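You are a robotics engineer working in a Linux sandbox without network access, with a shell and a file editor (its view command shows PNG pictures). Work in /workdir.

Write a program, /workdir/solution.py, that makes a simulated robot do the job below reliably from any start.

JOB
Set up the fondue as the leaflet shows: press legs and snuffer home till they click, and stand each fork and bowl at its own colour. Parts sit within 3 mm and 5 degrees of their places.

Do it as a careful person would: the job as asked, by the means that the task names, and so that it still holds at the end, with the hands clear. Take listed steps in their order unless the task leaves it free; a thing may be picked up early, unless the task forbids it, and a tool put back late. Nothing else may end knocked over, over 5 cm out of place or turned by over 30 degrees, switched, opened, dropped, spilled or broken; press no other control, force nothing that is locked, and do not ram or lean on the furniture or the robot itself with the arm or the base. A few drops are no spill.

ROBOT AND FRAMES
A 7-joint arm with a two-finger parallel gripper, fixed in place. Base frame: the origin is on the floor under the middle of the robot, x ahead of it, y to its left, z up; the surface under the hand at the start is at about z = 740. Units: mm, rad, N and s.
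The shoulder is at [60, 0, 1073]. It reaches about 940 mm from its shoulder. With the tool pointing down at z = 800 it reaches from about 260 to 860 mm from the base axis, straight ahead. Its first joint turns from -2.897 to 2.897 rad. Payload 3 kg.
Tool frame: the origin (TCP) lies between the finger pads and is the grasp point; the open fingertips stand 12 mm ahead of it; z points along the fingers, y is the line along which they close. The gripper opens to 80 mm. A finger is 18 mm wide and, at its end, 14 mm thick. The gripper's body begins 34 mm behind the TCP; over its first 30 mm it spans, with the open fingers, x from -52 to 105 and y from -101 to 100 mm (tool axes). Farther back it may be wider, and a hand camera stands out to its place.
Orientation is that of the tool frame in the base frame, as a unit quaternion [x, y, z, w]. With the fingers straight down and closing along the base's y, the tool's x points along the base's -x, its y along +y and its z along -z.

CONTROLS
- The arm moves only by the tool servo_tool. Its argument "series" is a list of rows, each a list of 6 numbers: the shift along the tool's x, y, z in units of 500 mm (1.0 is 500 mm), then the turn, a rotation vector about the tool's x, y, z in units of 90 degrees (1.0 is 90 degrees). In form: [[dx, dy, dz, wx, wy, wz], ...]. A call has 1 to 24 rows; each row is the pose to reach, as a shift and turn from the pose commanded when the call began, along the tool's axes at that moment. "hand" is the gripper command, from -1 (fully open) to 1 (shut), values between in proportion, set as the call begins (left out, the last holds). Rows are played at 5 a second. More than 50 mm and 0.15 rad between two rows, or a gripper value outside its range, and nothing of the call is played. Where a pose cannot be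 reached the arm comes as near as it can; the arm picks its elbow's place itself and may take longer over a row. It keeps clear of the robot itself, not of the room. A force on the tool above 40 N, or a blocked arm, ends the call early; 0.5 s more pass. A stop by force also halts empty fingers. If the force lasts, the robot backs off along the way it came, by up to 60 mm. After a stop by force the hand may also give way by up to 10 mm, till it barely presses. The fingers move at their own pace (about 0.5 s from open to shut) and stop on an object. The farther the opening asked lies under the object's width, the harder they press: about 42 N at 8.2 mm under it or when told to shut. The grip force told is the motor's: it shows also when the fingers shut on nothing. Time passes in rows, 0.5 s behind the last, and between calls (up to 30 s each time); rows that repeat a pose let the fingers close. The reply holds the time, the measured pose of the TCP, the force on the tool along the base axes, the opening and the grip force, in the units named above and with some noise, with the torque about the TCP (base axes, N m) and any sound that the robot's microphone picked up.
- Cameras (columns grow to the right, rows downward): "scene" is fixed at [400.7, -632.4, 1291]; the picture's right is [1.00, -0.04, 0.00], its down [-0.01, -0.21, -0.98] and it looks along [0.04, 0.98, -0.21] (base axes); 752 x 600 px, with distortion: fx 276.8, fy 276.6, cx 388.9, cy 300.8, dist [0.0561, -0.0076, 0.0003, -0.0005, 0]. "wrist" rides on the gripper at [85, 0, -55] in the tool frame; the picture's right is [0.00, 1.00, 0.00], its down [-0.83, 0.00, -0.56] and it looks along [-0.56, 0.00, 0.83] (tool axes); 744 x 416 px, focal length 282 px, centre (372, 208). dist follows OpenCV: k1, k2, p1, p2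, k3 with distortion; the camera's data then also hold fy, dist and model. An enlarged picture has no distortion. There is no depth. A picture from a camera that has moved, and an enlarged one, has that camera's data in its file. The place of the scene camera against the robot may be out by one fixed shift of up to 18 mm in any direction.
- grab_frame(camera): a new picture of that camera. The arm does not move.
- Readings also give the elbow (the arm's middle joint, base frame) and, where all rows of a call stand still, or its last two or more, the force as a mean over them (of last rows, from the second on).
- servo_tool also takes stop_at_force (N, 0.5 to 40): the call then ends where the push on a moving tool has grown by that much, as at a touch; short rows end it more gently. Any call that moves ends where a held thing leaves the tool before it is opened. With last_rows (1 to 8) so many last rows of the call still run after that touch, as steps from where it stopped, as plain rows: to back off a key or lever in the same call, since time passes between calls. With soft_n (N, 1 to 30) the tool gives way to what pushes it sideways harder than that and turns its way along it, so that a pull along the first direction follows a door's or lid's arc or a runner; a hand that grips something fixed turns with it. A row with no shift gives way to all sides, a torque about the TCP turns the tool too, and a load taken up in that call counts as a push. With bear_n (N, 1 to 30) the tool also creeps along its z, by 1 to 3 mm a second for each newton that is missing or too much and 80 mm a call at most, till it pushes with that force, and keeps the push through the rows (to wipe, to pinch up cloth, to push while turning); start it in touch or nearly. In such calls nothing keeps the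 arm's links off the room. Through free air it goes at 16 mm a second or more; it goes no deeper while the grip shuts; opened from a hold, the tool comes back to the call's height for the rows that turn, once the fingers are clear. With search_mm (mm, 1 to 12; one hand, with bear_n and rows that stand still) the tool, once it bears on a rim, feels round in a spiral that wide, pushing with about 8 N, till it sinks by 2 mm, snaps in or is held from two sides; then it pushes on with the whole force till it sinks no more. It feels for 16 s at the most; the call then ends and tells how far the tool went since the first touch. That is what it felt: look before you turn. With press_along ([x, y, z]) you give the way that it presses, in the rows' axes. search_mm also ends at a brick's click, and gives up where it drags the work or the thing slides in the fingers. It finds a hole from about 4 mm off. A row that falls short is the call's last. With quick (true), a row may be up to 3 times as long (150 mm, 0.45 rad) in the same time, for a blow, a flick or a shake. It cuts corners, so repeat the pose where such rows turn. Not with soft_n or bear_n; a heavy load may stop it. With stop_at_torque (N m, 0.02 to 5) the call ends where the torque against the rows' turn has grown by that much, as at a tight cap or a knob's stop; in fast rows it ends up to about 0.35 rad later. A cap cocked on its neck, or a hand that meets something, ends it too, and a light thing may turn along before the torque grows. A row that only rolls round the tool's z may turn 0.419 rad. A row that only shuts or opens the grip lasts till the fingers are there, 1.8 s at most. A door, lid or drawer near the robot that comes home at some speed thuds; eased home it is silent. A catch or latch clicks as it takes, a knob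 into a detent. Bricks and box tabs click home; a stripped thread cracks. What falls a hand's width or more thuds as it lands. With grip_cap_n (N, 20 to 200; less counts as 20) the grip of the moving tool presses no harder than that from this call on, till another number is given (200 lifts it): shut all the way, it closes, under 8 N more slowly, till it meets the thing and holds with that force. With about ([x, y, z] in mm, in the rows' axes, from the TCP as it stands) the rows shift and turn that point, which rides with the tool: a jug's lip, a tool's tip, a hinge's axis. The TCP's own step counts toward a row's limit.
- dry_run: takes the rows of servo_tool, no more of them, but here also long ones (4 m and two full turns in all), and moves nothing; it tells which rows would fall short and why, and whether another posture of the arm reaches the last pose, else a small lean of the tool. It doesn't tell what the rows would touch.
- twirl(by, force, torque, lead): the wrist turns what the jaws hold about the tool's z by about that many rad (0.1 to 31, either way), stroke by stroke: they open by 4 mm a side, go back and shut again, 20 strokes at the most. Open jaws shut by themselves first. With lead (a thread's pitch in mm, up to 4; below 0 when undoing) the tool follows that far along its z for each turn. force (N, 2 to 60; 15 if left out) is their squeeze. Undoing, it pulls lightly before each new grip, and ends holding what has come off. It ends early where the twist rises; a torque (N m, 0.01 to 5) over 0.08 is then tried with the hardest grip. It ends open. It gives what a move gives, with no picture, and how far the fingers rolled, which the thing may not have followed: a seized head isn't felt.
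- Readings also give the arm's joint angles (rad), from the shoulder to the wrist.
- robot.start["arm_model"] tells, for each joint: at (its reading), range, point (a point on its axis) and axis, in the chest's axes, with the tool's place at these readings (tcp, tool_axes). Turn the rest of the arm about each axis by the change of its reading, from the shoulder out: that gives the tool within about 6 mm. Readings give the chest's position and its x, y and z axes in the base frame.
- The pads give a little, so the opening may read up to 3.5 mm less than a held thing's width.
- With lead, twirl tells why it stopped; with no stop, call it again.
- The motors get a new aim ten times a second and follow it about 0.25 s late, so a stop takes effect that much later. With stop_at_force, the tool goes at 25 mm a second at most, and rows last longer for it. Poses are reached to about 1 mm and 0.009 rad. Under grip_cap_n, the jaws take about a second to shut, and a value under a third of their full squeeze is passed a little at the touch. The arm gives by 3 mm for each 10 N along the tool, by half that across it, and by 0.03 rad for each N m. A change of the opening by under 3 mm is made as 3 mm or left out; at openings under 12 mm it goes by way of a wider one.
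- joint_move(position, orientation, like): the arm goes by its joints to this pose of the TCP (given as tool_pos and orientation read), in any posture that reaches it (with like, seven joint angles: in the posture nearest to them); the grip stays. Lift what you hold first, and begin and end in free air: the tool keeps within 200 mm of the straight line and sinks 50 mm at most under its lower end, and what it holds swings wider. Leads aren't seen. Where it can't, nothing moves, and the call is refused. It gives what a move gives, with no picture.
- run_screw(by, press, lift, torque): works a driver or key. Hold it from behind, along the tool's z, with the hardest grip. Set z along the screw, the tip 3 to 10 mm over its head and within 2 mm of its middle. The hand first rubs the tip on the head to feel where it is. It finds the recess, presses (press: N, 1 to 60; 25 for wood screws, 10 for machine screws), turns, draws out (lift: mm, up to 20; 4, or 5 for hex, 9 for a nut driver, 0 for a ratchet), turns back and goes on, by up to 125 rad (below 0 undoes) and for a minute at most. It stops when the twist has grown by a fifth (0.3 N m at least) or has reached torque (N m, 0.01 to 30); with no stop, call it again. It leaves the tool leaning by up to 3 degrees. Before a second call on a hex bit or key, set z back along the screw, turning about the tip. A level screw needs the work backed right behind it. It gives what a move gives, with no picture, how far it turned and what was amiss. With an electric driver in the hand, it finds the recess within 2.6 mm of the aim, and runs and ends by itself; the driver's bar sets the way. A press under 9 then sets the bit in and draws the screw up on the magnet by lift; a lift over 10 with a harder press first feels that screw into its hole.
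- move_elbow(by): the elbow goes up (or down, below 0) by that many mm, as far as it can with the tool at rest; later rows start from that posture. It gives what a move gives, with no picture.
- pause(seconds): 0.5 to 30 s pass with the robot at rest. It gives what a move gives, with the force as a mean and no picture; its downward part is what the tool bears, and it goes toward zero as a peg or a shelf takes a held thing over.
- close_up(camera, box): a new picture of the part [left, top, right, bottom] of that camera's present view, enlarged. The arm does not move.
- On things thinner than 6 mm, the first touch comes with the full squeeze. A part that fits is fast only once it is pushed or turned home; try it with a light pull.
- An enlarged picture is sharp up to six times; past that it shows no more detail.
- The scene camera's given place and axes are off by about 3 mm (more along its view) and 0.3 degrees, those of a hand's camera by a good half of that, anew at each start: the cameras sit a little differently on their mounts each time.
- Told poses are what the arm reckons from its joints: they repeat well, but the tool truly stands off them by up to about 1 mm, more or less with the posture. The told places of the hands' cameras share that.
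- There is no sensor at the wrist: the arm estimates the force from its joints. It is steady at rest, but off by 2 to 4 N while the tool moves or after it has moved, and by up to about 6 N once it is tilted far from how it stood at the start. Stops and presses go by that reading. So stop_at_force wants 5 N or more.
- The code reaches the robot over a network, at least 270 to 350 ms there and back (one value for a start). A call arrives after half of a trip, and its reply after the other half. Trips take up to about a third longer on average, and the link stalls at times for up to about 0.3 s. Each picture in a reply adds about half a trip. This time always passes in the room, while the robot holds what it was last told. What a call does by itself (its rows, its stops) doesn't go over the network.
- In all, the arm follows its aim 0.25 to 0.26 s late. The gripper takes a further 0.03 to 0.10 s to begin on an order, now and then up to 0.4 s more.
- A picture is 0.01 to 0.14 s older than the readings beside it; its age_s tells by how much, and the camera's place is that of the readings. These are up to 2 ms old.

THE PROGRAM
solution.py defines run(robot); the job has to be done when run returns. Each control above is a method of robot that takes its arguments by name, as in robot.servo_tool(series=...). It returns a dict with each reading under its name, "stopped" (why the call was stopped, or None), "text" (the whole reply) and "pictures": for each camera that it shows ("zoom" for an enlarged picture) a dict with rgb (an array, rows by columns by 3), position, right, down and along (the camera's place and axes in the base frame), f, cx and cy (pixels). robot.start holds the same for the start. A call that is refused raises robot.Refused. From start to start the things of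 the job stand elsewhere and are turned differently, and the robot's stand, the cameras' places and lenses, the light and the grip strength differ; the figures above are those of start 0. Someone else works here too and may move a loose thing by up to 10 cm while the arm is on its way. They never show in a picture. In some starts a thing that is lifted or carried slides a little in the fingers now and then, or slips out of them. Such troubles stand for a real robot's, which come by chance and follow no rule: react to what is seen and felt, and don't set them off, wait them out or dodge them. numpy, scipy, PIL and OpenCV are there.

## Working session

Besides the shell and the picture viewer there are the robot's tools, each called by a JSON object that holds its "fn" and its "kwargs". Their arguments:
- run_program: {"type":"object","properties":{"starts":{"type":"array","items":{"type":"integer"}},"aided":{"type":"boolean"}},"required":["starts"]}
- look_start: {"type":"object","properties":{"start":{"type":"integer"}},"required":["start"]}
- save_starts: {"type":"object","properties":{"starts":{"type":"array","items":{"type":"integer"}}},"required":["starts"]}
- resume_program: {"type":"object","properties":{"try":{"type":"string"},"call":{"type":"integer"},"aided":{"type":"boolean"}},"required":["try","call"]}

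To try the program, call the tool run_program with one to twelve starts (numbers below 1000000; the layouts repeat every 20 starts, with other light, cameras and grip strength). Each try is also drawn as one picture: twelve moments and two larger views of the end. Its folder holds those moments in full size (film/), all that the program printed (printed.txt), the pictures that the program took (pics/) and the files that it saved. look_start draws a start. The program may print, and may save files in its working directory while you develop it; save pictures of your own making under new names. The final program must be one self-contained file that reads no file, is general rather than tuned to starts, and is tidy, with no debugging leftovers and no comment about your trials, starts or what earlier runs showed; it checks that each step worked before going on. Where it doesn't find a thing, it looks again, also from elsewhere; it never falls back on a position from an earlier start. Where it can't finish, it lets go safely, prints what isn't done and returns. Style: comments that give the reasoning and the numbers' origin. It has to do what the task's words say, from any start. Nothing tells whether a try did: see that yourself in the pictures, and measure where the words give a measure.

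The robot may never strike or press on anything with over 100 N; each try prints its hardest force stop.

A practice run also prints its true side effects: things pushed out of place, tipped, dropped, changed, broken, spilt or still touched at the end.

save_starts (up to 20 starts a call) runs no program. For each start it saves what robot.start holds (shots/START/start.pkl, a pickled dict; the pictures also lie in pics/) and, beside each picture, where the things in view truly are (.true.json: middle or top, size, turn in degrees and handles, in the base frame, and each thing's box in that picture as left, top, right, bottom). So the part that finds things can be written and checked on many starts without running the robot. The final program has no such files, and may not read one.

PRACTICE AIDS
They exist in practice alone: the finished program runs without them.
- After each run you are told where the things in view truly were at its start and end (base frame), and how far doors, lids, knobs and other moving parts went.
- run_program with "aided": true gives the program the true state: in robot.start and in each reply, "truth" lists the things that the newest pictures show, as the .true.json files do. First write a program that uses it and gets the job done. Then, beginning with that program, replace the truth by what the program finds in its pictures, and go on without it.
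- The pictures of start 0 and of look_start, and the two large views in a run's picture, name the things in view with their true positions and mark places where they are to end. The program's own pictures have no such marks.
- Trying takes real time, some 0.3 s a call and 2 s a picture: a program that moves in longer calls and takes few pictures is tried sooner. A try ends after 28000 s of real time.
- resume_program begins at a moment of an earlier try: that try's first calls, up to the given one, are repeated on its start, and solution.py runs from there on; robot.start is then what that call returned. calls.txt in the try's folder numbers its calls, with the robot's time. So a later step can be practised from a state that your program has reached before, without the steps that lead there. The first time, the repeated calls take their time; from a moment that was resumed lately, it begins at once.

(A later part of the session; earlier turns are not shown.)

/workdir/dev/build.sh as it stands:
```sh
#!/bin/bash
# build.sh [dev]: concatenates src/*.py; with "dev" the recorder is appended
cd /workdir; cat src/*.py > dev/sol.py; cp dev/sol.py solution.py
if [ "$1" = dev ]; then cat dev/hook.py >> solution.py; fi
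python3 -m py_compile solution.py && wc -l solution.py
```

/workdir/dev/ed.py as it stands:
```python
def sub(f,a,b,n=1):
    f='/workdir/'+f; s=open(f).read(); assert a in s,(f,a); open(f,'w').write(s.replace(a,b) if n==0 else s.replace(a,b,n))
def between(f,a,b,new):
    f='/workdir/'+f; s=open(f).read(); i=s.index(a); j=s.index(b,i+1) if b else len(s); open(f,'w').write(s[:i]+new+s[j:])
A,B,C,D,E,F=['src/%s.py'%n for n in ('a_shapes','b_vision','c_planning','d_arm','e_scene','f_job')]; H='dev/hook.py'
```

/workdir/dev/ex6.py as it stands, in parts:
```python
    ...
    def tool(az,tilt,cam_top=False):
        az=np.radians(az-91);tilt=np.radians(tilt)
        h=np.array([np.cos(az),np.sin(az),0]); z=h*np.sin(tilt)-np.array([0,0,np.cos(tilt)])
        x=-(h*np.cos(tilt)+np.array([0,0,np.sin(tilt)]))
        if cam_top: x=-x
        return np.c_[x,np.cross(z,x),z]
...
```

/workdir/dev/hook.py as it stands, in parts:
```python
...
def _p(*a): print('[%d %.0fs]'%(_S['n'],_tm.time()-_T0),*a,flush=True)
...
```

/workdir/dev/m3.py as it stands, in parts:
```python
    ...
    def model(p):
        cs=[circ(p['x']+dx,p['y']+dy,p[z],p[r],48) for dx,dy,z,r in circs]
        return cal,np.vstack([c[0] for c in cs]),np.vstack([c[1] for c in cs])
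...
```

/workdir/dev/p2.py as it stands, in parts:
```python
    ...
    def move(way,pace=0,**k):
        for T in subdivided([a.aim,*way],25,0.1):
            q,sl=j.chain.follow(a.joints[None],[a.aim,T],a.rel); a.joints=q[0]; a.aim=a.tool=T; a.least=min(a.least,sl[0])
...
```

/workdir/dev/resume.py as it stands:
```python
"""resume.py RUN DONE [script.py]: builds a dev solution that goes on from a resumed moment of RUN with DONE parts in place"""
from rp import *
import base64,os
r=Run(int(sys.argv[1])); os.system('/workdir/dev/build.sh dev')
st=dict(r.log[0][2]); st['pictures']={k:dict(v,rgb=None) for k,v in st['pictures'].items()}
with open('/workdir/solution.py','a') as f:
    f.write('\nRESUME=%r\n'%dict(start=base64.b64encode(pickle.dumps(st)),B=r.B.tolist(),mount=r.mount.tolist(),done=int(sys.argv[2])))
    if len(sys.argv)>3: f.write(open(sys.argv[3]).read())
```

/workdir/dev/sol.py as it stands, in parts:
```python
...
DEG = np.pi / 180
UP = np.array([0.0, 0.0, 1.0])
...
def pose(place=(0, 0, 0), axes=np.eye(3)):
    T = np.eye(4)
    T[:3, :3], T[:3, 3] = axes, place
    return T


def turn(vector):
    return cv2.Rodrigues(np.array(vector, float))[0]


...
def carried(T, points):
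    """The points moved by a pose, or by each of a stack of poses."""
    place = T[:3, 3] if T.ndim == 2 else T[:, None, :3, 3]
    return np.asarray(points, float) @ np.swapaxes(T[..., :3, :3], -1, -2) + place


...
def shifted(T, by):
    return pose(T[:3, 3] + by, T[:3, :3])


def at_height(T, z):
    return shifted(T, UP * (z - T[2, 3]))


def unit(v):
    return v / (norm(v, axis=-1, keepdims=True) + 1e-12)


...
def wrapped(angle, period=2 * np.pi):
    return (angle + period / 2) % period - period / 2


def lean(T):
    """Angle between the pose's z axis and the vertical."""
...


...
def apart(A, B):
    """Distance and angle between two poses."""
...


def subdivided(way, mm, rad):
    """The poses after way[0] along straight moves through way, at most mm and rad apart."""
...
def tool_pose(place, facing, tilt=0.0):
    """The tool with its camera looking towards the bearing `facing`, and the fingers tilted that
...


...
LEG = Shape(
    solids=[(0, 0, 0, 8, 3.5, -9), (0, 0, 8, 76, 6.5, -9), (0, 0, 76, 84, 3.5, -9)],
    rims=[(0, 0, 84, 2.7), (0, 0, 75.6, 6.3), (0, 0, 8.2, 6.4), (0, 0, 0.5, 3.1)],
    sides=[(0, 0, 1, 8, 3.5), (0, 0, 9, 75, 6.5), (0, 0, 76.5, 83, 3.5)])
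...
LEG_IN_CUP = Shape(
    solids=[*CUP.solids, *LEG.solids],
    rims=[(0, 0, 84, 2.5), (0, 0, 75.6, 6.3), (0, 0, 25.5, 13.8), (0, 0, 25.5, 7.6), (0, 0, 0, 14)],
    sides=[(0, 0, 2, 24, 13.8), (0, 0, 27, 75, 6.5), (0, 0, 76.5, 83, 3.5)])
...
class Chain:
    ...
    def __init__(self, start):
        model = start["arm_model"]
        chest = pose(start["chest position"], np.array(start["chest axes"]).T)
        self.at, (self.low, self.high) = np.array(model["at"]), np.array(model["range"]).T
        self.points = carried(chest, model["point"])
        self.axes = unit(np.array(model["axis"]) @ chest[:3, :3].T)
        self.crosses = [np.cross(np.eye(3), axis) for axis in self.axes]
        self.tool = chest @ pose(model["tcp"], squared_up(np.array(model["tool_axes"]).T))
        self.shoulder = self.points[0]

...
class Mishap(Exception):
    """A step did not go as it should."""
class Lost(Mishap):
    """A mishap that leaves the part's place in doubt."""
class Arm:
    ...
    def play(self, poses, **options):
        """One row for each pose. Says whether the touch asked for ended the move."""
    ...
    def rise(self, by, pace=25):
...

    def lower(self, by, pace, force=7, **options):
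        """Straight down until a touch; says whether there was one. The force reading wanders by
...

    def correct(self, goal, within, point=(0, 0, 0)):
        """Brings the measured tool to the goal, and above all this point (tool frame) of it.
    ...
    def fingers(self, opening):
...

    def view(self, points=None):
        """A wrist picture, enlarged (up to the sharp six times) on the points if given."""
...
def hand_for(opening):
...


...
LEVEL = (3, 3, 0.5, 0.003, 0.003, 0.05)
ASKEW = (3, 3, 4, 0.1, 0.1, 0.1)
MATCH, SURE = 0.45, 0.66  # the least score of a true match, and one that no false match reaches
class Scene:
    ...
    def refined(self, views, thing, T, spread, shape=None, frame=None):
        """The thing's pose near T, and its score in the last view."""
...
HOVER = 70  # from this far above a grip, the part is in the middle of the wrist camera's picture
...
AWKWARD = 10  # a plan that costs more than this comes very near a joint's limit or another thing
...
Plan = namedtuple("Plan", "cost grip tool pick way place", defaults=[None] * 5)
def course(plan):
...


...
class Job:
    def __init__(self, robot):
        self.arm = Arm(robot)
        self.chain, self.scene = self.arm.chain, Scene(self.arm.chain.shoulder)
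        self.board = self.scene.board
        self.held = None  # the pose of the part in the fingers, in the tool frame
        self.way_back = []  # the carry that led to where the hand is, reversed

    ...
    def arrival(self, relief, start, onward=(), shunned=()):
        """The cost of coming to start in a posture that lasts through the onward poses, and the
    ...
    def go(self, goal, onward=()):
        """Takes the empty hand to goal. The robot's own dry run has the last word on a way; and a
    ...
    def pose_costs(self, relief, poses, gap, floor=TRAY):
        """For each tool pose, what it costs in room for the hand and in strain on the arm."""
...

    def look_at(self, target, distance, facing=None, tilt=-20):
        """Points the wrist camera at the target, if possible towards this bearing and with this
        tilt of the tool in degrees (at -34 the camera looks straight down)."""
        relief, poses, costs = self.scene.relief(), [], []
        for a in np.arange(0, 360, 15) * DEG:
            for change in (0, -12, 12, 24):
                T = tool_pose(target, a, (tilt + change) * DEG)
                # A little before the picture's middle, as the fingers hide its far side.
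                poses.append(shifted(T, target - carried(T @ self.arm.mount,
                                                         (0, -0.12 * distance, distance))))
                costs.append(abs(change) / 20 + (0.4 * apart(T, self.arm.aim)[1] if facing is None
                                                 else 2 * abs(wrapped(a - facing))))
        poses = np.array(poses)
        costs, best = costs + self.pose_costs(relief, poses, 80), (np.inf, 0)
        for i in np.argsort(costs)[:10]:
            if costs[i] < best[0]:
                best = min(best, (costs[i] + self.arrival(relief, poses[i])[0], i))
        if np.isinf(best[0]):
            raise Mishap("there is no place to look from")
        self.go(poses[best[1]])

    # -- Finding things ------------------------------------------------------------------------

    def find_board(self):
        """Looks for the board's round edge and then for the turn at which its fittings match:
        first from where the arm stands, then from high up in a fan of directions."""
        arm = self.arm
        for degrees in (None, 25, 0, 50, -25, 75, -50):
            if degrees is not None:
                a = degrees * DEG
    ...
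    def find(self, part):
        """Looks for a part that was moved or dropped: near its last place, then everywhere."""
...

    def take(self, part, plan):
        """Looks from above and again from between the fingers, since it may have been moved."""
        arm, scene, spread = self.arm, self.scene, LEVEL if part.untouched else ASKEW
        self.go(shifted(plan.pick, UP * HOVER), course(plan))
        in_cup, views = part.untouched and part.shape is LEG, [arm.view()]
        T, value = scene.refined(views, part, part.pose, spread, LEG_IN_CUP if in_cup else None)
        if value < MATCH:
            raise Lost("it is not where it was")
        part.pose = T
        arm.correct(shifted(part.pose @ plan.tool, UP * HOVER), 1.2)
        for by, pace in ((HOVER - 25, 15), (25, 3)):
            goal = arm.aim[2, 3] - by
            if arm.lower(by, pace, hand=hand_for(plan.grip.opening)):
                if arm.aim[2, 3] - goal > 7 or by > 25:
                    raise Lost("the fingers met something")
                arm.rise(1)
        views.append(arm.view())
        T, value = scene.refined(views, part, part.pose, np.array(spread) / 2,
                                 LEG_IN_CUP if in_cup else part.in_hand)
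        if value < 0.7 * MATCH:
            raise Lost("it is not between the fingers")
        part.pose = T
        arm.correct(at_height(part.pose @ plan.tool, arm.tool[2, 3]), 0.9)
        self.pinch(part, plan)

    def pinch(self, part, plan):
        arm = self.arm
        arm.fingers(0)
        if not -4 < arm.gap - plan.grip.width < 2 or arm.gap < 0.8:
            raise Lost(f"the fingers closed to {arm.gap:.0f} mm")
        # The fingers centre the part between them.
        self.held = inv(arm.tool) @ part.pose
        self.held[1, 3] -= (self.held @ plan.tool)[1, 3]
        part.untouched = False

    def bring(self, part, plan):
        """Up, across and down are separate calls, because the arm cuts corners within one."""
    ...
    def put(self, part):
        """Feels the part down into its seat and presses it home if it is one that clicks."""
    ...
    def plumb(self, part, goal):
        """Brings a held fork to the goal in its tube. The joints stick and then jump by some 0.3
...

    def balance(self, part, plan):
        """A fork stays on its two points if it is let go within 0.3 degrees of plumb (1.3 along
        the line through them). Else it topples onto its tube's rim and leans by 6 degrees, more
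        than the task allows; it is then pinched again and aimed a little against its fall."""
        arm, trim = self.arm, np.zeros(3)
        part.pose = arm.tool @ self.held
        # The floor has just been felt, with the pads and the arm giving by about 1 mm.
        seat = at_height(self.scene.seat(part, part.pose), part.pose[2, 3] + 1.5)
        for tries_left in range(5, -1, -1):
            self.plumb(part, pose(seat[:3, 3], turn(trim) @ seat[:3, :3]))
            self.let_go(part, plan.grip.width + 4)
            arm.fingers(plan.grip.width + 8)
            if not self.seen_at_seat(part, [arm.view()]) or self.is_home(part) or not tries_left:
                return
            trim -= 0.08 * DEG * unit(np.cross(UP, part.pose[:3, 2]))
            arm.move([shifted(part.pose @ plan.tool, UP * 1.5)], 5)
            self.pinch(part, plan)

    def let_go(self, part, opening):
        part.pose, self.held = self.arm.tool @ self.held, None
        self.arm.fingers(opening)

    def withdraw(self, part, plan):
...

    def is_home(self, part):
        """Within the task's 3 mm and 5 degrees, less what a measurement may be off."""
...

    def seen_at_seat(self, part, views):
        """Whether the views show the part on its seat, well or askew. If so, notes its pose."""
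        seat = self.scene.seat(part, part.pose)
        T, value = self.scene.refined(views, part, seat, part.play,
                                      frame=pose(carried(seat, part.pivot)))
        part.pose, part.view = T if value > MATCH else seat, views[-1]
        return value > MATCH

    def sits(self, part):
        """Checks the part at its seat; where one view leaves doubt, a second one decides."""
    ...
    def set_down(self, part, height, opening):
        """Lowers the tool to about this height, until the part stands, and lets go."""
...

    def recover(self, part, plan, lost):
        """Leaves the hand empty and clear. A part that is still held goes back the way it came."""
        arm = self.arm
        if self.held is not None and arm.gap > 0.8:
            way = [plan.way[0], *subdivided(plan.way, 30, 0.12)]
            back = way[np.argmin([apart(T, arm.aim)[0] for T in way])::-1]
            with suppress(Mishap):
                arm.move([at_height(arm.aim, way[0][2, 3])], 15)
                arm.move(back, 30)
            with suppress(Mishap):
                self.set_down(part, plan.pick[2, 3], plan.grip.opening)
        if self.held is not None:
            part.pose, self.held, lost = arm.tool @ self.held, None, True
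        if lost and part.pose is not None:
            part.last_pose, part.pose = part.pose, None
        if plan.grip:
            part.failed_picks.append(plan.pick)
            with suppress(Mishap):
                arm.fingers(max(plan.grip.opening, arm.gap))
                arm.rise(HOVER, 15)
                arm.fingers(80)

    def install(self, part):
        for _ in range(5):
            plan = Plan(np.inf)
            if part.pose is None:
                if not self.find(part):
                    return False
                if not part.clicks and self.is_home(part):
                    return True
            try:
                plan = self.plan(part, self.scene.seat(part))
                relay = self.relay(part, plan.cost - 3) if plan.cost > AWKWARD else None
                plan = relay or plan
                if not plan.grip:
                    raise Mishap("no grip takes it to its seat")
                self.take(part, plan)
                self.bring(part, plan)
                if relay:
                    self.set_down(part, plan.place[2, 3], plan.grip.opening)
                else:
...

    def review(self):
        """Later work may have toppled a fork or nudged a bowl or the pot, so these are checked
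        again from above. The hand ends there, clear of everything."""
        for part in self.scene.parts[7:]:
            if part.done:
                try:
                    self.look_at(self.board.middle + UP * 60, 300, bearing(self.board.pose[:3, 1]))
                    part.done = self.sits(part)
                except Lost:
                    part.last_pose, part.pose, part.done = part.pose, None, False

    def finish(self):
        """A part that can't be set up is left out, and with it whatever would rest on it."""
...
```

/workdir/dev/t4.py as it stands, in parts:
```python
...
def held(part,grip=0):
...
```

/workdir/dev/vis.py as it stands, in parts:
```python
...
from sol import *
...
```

```bash
cd /workdir && cp -r src /tmp/src_v019 && dev/x <<'E'
from ed import *
sub(C,'''        self.points = carried(chest, model["point"])
''','''        self.low[3] = 0.6  # the elbow is straight at 0.47 rad, and near that the arm tracks badly
        self.points = carried(chest, model["point"])
''')
between(F,'    def look_at(','    # -- Finding things','''    def look_at(self, target, distance, facing=None, tilt=-20):
        """Points the wrist camera at the target, if possible from this distance, towards this
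        bearing and with this tilt of the tool in degrees (at -34 it looks straight down)."""
        relief, poses, costs = self.scene.relief(), [], []
        for a in np.arange(0, 360, 15) * DEG:
            for change in (0, -12, 12, 24):
                T = tool_pose(target, a, (tilt + change) * DEG)
                # A little before the picture's middle, as the fingers hide its far side.
                poses.append(shifted(T, target - carried(T @ self.arm.mount,
                                                         (0, -0.12 * distance, distance))))
                costs.append(abs(change) / 20 + (0.4 * apart(T, self.arm.aim)[1] if facing is None
                                                 else 2 * abs(wrapped(a - facing))))
        poses = np.array(poses)
        costs, best = costs + self.pose_costs(relief, poses, 80), (np.inf, 0)
        for i in np.argsort(costs)[:10]:
            if costs[i] < best[0]:
                best = min(best, (costs[i] + self.arrival(relief, poses[i])[0], i))
        if best[0] > AWKWARD and distance < 380:
            return self.look_at(target, distance + 60, facing, tilt)
        if np.isinf(best[0]):
            raise Mishap("there is no place to look from")
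        return self.go(poses[best[1]])

''')
between(F,'    def take(','    def pinch(','''    def take(self, part, plan):
        """Looks from above and again from between the fingers, since it may have been moved."""
        arm, views = self.arm, []

        def seen(shape, doubt, least):
            views.append(arm.view())
            if self.in_tube(part):
                return self.seen_at_seat(part, views)
            T, value = self.scene.refined(
                views, part, part.pose, doubt * np.array(LEVEL if part.untouched else ASKEW),
                LEG_IN_CUP if part.untouched and part.shape is LEG else shape)
            part.pose = T if value > least else part.pose
            return value > least

        self.go(shifted(plan.pick, UP * HOVER), course(plan))
        if not seen(part.shape, 1, MATCH):
            raise Lost("it is not where it was")
        arm.correct(shifted(part.pose @ plan.tool, UP * HOVER), 1.2)
        for by, pace in ((HOVER - 25, 15), (25, 3)):
            goal = arm.aim[2, 3] - by
            if arm.lower(by, pace, hand=hand_for(plan.grip.opening)):
                if arm.aim[2, 3] - goal > 7 or by > 25:
                    raise Lost("the fingers met something")
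                arm.rise(1)
        if not seen(part.in_hand, 0.5, 0.7 * MATCH):
            raise Lost("it is not between the fingers")
        arm.correct(at_height(part.pose @ plan.tool, arm.tool[2, 3]), 0.9)
        self.pinch(part, plan)

''')
between(F,'    def balance(','    def let_go(','''    def balance(self, part, plan):
        """A fork stays on its two points if it is let go within 0.3 degrees of plumb (1.3 along
        the line through them). Else it topples onto its tube's rim and leans by 6 degrees, more
        than the task allows. It is then pinched again and aimed against its fall, by less each
        time, which makes up for what the arm and the camera are off."""
        arm, trim = self.arm, np.zeros(3)
        part.pose = arm.tool @ self.held
        # Its points are on the tube's floor now; they have to hang free while it is righted.
        seat = at_height(self.scene.seat(part, part.pose), part.pose[2, 3] + 1.3)
        for falls in range(1, 8):
            self.plumb(part, pose(seat[:3, 3], turn(trim) @ seat[:3, :3]))
            self.let_go(part, plan.grip.width + 4)
            arm.fingers(plan.grip.width + 8)
            if not self.seen_at_seat(part, [arm.view()]) or self.is_home(part):
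                return
            trim -= 0.22 * DEG / np.sqrt(falls) * unit(np.cross(UP, part.pose[:3, 2]))
            arm.play(subdivided([arm.aim, part.pose @ plan.tool], 5, 0.03))
            self.pinch(part, plan)
        self.let_go(part, plan.grip.width + 8)

''')
sub(F,'''    def seen_at_seat(self''','''    def in_tube(self, part):
        off = part.pose[:3, 3] - self.scene.seat(part)[:3, 3]
        return part.topples and norm(off[:2]) < 9 and off[2] < part.entry and lean(part.pose) < 0.2

    def seen_at_seat(self''')
between(F,'    def recover(','    def review(','''    def recover(self, part, plan, lost):
        """Leaves the hand empty and clear. A part that is still held goes back the way it came,
        except for a fork that has reached its tube."""
        arm = self.arm
        if self.held is not None and arm.gap > 0.8:
            part.pose = arm.tool @ self.held
            way = [plan.way[0], *subdivided(plan.way, 30, 0.12)]
            back = way[np.argmin([apart(T, arm.aim)[0] for T in way])::-1]
            with suppress(Mishap):
                if self.in_tube(part):
                    self.let_go(part, plan.grip.opening)
                else:
                    with suppress(Mishap):
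                        arm.move([at_height(arm.aim, way[0][2, 3])], 15)
                        arm.move([*back, at_height(self.picked_at, way[0][2, 3])], 30)
                    self.set_down(part, self.picked_at[2, 3], plan.grip.opening)
        if self.held is not None:
            part.pose, self.held, lost = arm.tool @ self.held, None, True
        if lost and part.pose is not None:
            part.last_pose, part.pose = part.pose, None
        if plan.grip:
            part.failed_picks.append(plan.pick)
            with suppress(Mishap):
                arm.fingers(max(plan.grip.opening, arm.gap))
                arm.rise(HOVER, 15)
                arm.fingers(80)

    def place(self, part, plan):
        """From the grip to the seat. A fork that leans in its tube already is righted there."""
        if not self.in_tube(part):
            self.bring(part, plan)
            self.put(part)
        if part.topples:
            self.balance(part, plan)
        else:
            self.let_go(part, plan.grip.width + 8)

    def install(self, part):
        for _ in range(5):
            plan = Plan(np.inf)
            try:
                if part.pose is None:
                    if not self.find(part):
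                        return False
                    if not part.clicks and self.is_home(part):
                        return True
                plan = self.plan(part, self.scene.seat(part))
                relay = self.relay(part, plan.cost - 3) if plan.cost > AWKWARD else None
                plan = relay or plan
                if not plan.grip:
                    raise Mishap("no grip takes it to its seat")
                self.take(part, plan)
                if relay:
                    self.bring(part, plan)
                    self.set_down(part, plan.place[2, 3], plan.grip.opening)
                else:
                    self.place(part, plan)
                self.withdraw(part, plan)
                if not relay and self.sits(part):
                    return True
            except (Mishap, self.arm.robot.Refused) as mishap:
                print(f"{part.name}: {mishap}")
                self.recover(part, plan, isinstance(mishap, Lost))
        return False

''')
sub(F,'''        self.way_back = []  # the carry''','''        self.picked_at = None  # the tool's pose when it took that part
        self.way_back = []  # the carry''')
sub(F,'''        self.held = inv(arm.tool) @ part.pose
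        self.held[1, 3] -=''','''        self.held, self.picked_at = inv(arm.tool) @ part.pose, arm.aim
        self.held[1, 3] -=''')
E
dev/build.sh dev; cd dev; (FROM=8 python3 p2.py 3 8 10 > /tmp/p2a.txt 2>&1 &) ; FROM=8 python3 p2.py 11 6 4 > /tmp/p2b.txt 2>&1; sleep 5; cat /tmp/p2a.txt /tmp/p2b.txt | cut -c1-130
```

```text
1827 solution.py
== layout 3 [467. 325.]
white fork   14.5s cost  9.9 grip 0.2   90/ 20 > 142/-70 z 1084 n  2 slack 0.39 0.34 jumps 1  tight [5.] [0.] 
purple fork   1.3s cost  8.8 grip 0.2   90/ 20 > 158/-70 z 1001 n  2 slack 0.43 0.35 jumps 1  tight [5.] [0.] 
yellow fork   0.7s cost  8.1 grip 0.2   90/ 20 > 172/-70 z 1001 n  2 slack 0.37 0.29 jumps 0  tight [5.] [0.] 
green fork    1.8s cost  7.5 grip 2.2   90/ 20 > 172/-70 z 1001 n  2 slack 0.33 0.25 jumps 0  tight [2.] [0.] 
blue fork     6.6s cost  8.7 grip 0.2   90/ 20 > 158/-70 z 1001 n  2 slack 0.31 0.22 jumps 0  tight [5.] [0.] 
red fork      1.4s cost  2.7 grip 0.2   95/ 19 >-172/-70 z 1001 n  2 slack 0.39 0.32 jumps 0  tight [0.] [0.] 
green bowl    5.0s cost  6.6 grip 0.5   52/ 30 > 142/ 30 z 1011 n  2 slack 0.38 0.34 jumps 1  tight [0.] [0.6] 
yellow bowl   7.0s cost  5.6 grip 1.5  172/-46 >-120/-46 z  821 n 17 slack 0.33 0.29 jumps 0  tight [0.] [2.] 
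red bowl      7.0s cost  4.7 grip 1.5 -142/-46 >-142/-46 z  821 n  2 slack 0.29 0.43 jumps 0  tight [0.] [2.] 
review at [ -0.  22. 317.]   90/-20
== layout 8 [502. 361.]
white fork    4.5s cost  7.0 grip 2.2   90/ 20 >   8/-70 z 1053 n  2 slack 0.42 0.46 jumps 0  tight [2.] [0.] 
purple fork   0.8s cost  7.4 grip 0.2   90/ 20 > 158/-70 z 1001 n  2 slack 0.46 0.44 jumps 0  tight [5.] [0.] 
yellow fork   1.0s cost  7.5 grip 0.2   90/ 20 > 172/-70 z 1001 n  2 slack 0.43 0.45 jumps 0  tight [5.] [0.] 
green fork    1.1s cost  7.5 grip 0.2   90/ 20 > 172/-70 z 1001 n  2 slack 0.45 0.45 jumps 0  tight [5.] [0.] 
blue fork     1.5s cost  6.5 grip 2.2   90/ 20 > 158/-70 z 1001 n  2 slack 0.45 0.34 jumps 0  tight [2.] [0.] 
red fork      1.2s cost  2.5 grip 0.2   95/ 19 >-172/-70 z 1001 n  2 slack 0.34 0.47 jumps 0  tight [0.] [0.] 
green bowl    3.1s cost  5.4 grip 0.5   52/ 30 > 105/ 30 z 1011 n 17 slack 0.44 0.34 jumps 0  tight [0.] [0.6] 
yellow bowl   5.6s cost  5.1 grip 1.5  172/-46 >-120/-46 z  821 n 17 slack 0.32 0.39 jumps 0  tight [0.] [2.] 
== layout 11 [502. 361.]
white fork    7.3s cost  9.9 grip 1.1   90/ 20 >   8/-70 z 1066 n  2 slack 0.40 0.27 jumps 0  tight [5.] [0.] 
purple fork   1.2s cost  8.3 grip 0.2   90/ 20 > 158/-70 z 1003 n  2 slack 0.44 0.26 jumps 0  tight [5.] [0.] 
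yellow fork   0.9s cost  8.1 grip 0.2   90/ 20 > 172/-70 z 1001 n  2 slack 0.45 0.28 jumps 0  tight [5.] [0.] 
green fork    1.3s cost  8.0 grip 0.2   90/ 20 > 172/-70 z 1001 n  2 slack 0.46 0.30 jumps 0  tight [5.] [0.] 
blue fork     0.7s cost  9.8 grip 2.2   90/ 20 > 158/-70 z 1001 n  2 slack 0.45 0.31 jumps 0  tight [5.] [0.] 
red fork      1.1s cost  2.8 grip 0.2   95/ 19 >-172/-70 z 1001 n  2 slack 0.31 0.46 jumps 0  tight [0.] [0.] 
green bowl    4.9s cost  6.0 grip 0.5   52/ 30 > 142/ 30 z  956 n  2 slack 0.39 0.38 jumps 1  tight [0.] [0.6] 
yellow bowl   5.1s cost  5.8 grip 0.5  120/ 30 >  68/ 30 z  821 n 17 slack 0.39 0.19 jumps 0  tight [2.] [0.6] 
red bowl      8.5s cost  5.7 grip 1.5 -165/-46 >-165/-46 z  821 n  2 slack 0.23 0.54 jumps 1  tight [0.] [2.] 
review at [  1.  24. 317.]   90/-20
== layout 6 [467. 467.]
white fork    1.6s cost  8.0 grip 0.2   90/ 20 >   8/-70 z 1001 n 17 slack 0.45 0.34 jumps 0  tight [5.] [0.] 
purple fork   0.5s cost  7.5 grip 0.2   90/ 20 > 172/-70 z 1001 n  2 slack 0.48 0.46 jumps 0  tight [5.] [0.] 
yellow fork   0.6s cost  7.5 grip 0.2   90/ 20 > 180/-70 z 1001 n  2 slack 0.46 0.46 jumps 0  tight [5.] [0.] 
green fork    0.6s cost  7.5 grip 0.2   90/ 20 >-172/-70 z 1001 n  2 slack 0.45 0.47 jumps 0  tight [5.] [0.] 
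blue fork     0.8s cost  6.5 grip 2.2   90/ 20 >-172/-70 z 1001 n  2 slack 0.47 0.46 jumps 0  tight [2.] [0.] 
red fork      0.8s cost  2.5 grip 0.2   93/ 20 >-172/-70 z 1001 n  2 slack 0.44 0.48 jumps 0  tight [0.] [0.] 
green bowl    2.6s cost  5.8 grip 0.5   52/ 30 > 142/ 30 z 1011 n  2 slack 0.28 0.29 jumps 0  tight [0.] [0.6] 
yellow bowl   2.1s cost  3.7 grip 0.5   52/ 30 >  68/ 30 z  821 n 17 slack 0.19 0.24 jumps 0  tight [0.] [0.6] 
red bowl      1.4s cost  2.0 grip 0.5   68/ 30 >  30/ 30 z  821 n  2 slack 0.34 0.53 jumps 0  tight [0.] [0.6] 
review at [  1.  22. 317.]   90/-20
== layout 4 [431. 502.]
white fork    1.8s cost  6.8 grip 2.2   90/ 20 >  15/-70 z 1001 n 17 slack 0.48 0.38 jumps 0  tight [2.] [0.] 
purple fork   0.9s cost  7.7 grip 0.2   90/ 20 > 172/-70 z 1005 n  2 slack 0.42 0.33 jumps 0  tight [5.] [0.] 
yellow fork   0.9s cost  7.8 grip 0.2   90/ 20 >-172/-70 z 1001 n  2 slack 0.32 0.47 jumps 0  tight [5.] [0.] 
green fork    1.0s cost  8.0 grip 0.2   90/ 20 >-172/-70 z 1001 n  2 slack 0.47 0.31 jumps 0  tight [5.] [0.] 
blue fork     1.2s cost  8.9 grip 1.5   90/ 28 >-172/-62 z 1001 n  2 slack 0.33 0.35 jumps 0  tight [5.] [0.] 
red fork      2.2s cost  2.9 grip 0.2   95/ 19 >-135/-70 z 1001 n  2 slack 0.31 0.50 jumps 0  tight [0.] [0.] 
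green bowl    2.6s cost  4.9 grip 0.5   52/ 30 > 142/ 30 z  956 n  2 slack 0.50 0.30 jumps 0  tight [0.] [0.6] 
yellow bowl   1.6s cost  3.7 grip 0.5   52/ 30 >  68/ 30 z  821 n 17 slack 0.42 0.31 jumps 1  tight [0.] [0.6] 
red bowl      1.2s cost  2.0 grip 0.5   82/ 30 >  30/ 30 z  821 n  2 slack 0.41 0.39 jumps 0  tight [0.] [0.6] 
review at [  0.  23. 316.]   90/-20
```

```bash
cd /workdir && cat > dev/s_fork.py <<'E'
def SCRIPT(j):
    arm=j.arm
    def bal(part, plan):
        part.pose = arm.tool @ j.held
        floor = part.pose[2,3] + 0.8
        seat0 = j.scene.seat(part, part.pose)
        for k,(tr,h) in enumerate([(0,1.2),(0.2,1.2),(-0.2,1.2),(0,0.3),(0.35,1.2),(-0.35,1.2),(0.1,0.3),(-0.1,0.3),(0,2.5)]):
            axis = unit(arm.tool[:3,1]*(1,1,0))
            axis = axis*np.sign(np.cross(axis,UP)@arm.tool[:3,2])
            seat = at_height(seat0, floor + h)
            j.plumb(part, pose(seat[:3,3], turn(axis*tr*DEG) @ seat[:3,:3]))
            T=arm.tool@j.held; was=((arm.tool[:3,:3].T@(T[:3,2]-UP))[1:]/DEG).round(2)
            j.let_go(part, plan.grip.width + 4); arm.fingers(plan.grip.width + 8)
            ok=j.seen_at_seat(part,[arm.view()])
            _p('TRIAL',part.name,tr,h,'z %.1f'%(T[2,3]-floor),'was',was,'now',((arm.tool[:3,:3].T@(part.pose[:3,2]-UP))[1:]/DEG).round(1),ok,j.is_home(part))
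            if not ok: return
            arm.play(subdivided([arm.aim, part.pose @ plan.tool], 5, 0.03)); j.pinch(part, plan)
        return Job.balance(j, part, plan)
    j.balance = bal
    for p in j.scene.parts[7:11]: p.done = j.install(p)
    del j.balance
    j.finish()
E
cd dev && python3 resume.py 12 7 s_fork.py
```

```text
1827 solution.py
```

{"fn": "resume_program", "kwargs": {"try": "012_start3", "call": 214}}

```text
start 3: the program ran to its end; ended at 4268 s after 2959 calls; force stops 1, the hardest at 81 N; side effects: none; picture: runs/020_start3/film.png
truly, at the start (base frame, mm): fondue board middle [467.0, 325.0, 777.0], turned -45.0 degrees; fondue burner middle [651.0, -49.0, 761.0], turned -45.0 degrees; pot ring middle [575.0, 76.0, 756.0], turned -45.0 degrees; fondue pot middle [699.0, 190.0, 781.0], turned -45.0 degrees; fondue fork middle [144.0, 606.0, 764.0], turned -43.0 degrees; fondue fork middle [166.0, 585.0, 764.0], turned -43.0 degrees; fondue fork middle [189.0, 563.0, 764.0], turned -43.0 degrees; fondue fork middle [211.0, 542.0, 764.0], turned -43.0 degrees; fondue fork middle [234.0, 521.0, 764.0], turned -43.0 degrees; fondue fork middle [256.0, 499.0, 764.0], turned -43.0 degrees; sauce bowl middle [232.0, 385.0, 762.0], turned -43.0 degrees; sauce bowl middle [301.0, 458.0, 762.0], turned -43.0 degrees; sauce bowl middle [370.0, 530.0, 762.0], turned -43.0 degrees; burner snuffer middle [714.0, 14.0, 757.0], turned -45.0 degrees; stove leg middle [759.0, 90.0, 786.0], turned -45.0 degrees; stove leg middle [790.0, 59.0, 786.0], turned -45.0 degrees
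truly, at the end (base frame, mm): fondue board middle [469.0, 324.0, 777.0], turned -45.0 degrees; fondue burner middle [469.0, 324.0, 777.0], turned -39.0 degrees; pot ring middle [469.0, 323.0, 842.0], turned -45.0 degrees; fondue pot middle [470.0, 323.0, 878.0], turned -45.0 degrees; fondue fork middle [449.0, 439.0, 865.0], turned 39.0 degrees; fondue fork middle [494.0, 438.0, 865.0], turned 28.0 degrees; fondue fork middle [536.0, 421.0, 865.0], turned 51.0 degrees; fondue fork middle [566.0, 388.0, 865.0], turned 48.0 degrees; fondue fork middle [584.0, 347.0, 865.0], turned 45.0 degrees; fondue fork middle [593.0, 300.0, 865.0], turned 45.0 degrees; sauce bowl middle [363.0, 314.0, 778.0], turned -42.0 degrees; sauce bowl middle [394.0, 249.0, 778.0], turned 16.0 degrees; sauce bowl middle [458.0, 216.0, 778.0], turned 20.0 degrees; burner snuffer middle [469.0, 324.0, 800.0], turned -46.0 degrees; stove leg middle [531.0, 323.0, 803.0], turned -48.0 degrees; stove leg middle [407.0, 324.0, 803.0], turned -45.0 degrees

white fork: no grip takes it to its seat
[2941 8082s] PLAN white fork (161.2 -89.5 10.0 lean 89.3 yaw 179) NONE 0.1s
white fork: no grip takes it to its seat
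[2941 8082s] PLAN white fork (161.2 -89.5 10.0 lean 89.3 yaw 179) NONE 0.1s
white fork: no grip takes it to its seat
[2941 8082s] PLAN white fork (161.2 -89.5 10.0 lean 89.3 yaw 179) NONE 0.1s
white fork: no grip takes it to its seat
[2943 8085s]    see pot v2943 (1.4 2.0 100.3 lean 0.1 yaw -0) score 0.88 moved [0.4 2.3 0.4]
[2943 8085s]   at seat True off [0.4 2.2 0.4] across/along [-0.01  0.05]
[2943 8085s]   SITS pot True off [0.4 2.2 0.4]
[2945 8087s]    see purple fork v2945 (65.1 98.8 19.4 lean 0.1 yaw 2) score 0.87 moved [ 0.4 -0.7 -0.6]
[2945 8087s]   at seat True off [ 0.6 -0.7 -0.6] across/along [-0.03 -0.03]
[2945 8087s]   SITS purple fork True off [ 0.6 -0.7 -0.6]
[2947 8089s]    see yellow fork v2947 (23.3 116.1 19.3 lean 0.1 yaw 82) score 0.84 moved [ 0.7 -0.4 -0.7]
[2947 8089s]   at seat True off [ 0.9 -0.3 -0.7] across/along [-0.01 -0.04]
[2947 8089s]   SITS yellow fork True off [ 0.9 -0.3 -0.7]
[2949 8091s]    see green fork v2949 (-21.8 117.8 20.6 lean 0.1 yaw 84) score 0.73 moved [1.9 0.9 0.6]
[2949 8091s]   at seat True off [1.7 0.7 0.6] across/along [0.01 0.05]
[2949 8091s]   SITS green fork True off [1.7 0.7 0.6]
[2951 8093s]    see blue fork v2951 (-63.8 99.9 20.1 lean 0.1 yaw 68) score 0.77 moved [1.  0.3 0.1]
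[2951 8093s]   at seat True off [1.  0.2 0.1] across/along [-0.06  0.01]
[2951 8093s]   SITS blue fork True off [1.  0.2 0.1]
[2953 8096s]    see red fork v2953 (-96.0 68.4 19.2 lean 0.1 yaw 86) score 0.76 moved [ 1.   0.  -0.8]
[2953 8096s]   at seat True off [ 0.9  0.3 -0.8] across/along [ 0.12 -0.02]
[2953 8096s]   SITS red fork True off [ 0.9  0.3 -0.8]
[2955 8098s]    see green bowl v2955 (69.1 -82.2 19.9 lean 0.6 yaw 59) score 0.97 moved [-0.  -1.4 -0.1]
[2955 8098s]   at seat True off [-0.2 -1.3 -0.1] across/along [0.52 0.08]
[2955 8098s]   SITS green bowl True off [-0.2 -1.3 -0.1]
[2957 8100s]    see yellow bowl v2957 (0.1 -105.4 20.0 lean 0.4 yaw 60) score 0.96 moved [0.4 0.4 0. ]
[2957 8100s]   at seat True off [0.6 0.4 0. ] across/along [-0.15 -0.13]
[2957 8100s]   SITS yellow bowl True off [0.6 0.4 0. ]
[2959 8102s]    see red bowl v2959 (-68.0 -81.2 20.0 lean 0.4 yaw -1) score 0.95 moved [ 0.1 -0.1 -0. ]
[2959 8102s]   at seat True off [ 0.2 -0.2 -0. ] across/along [-0.4  -0.02]
[2959 8102s]   SITS red bowl True off [ 0.2 -0.2 -0. ]
[2959 8103s] END cpu 342
```

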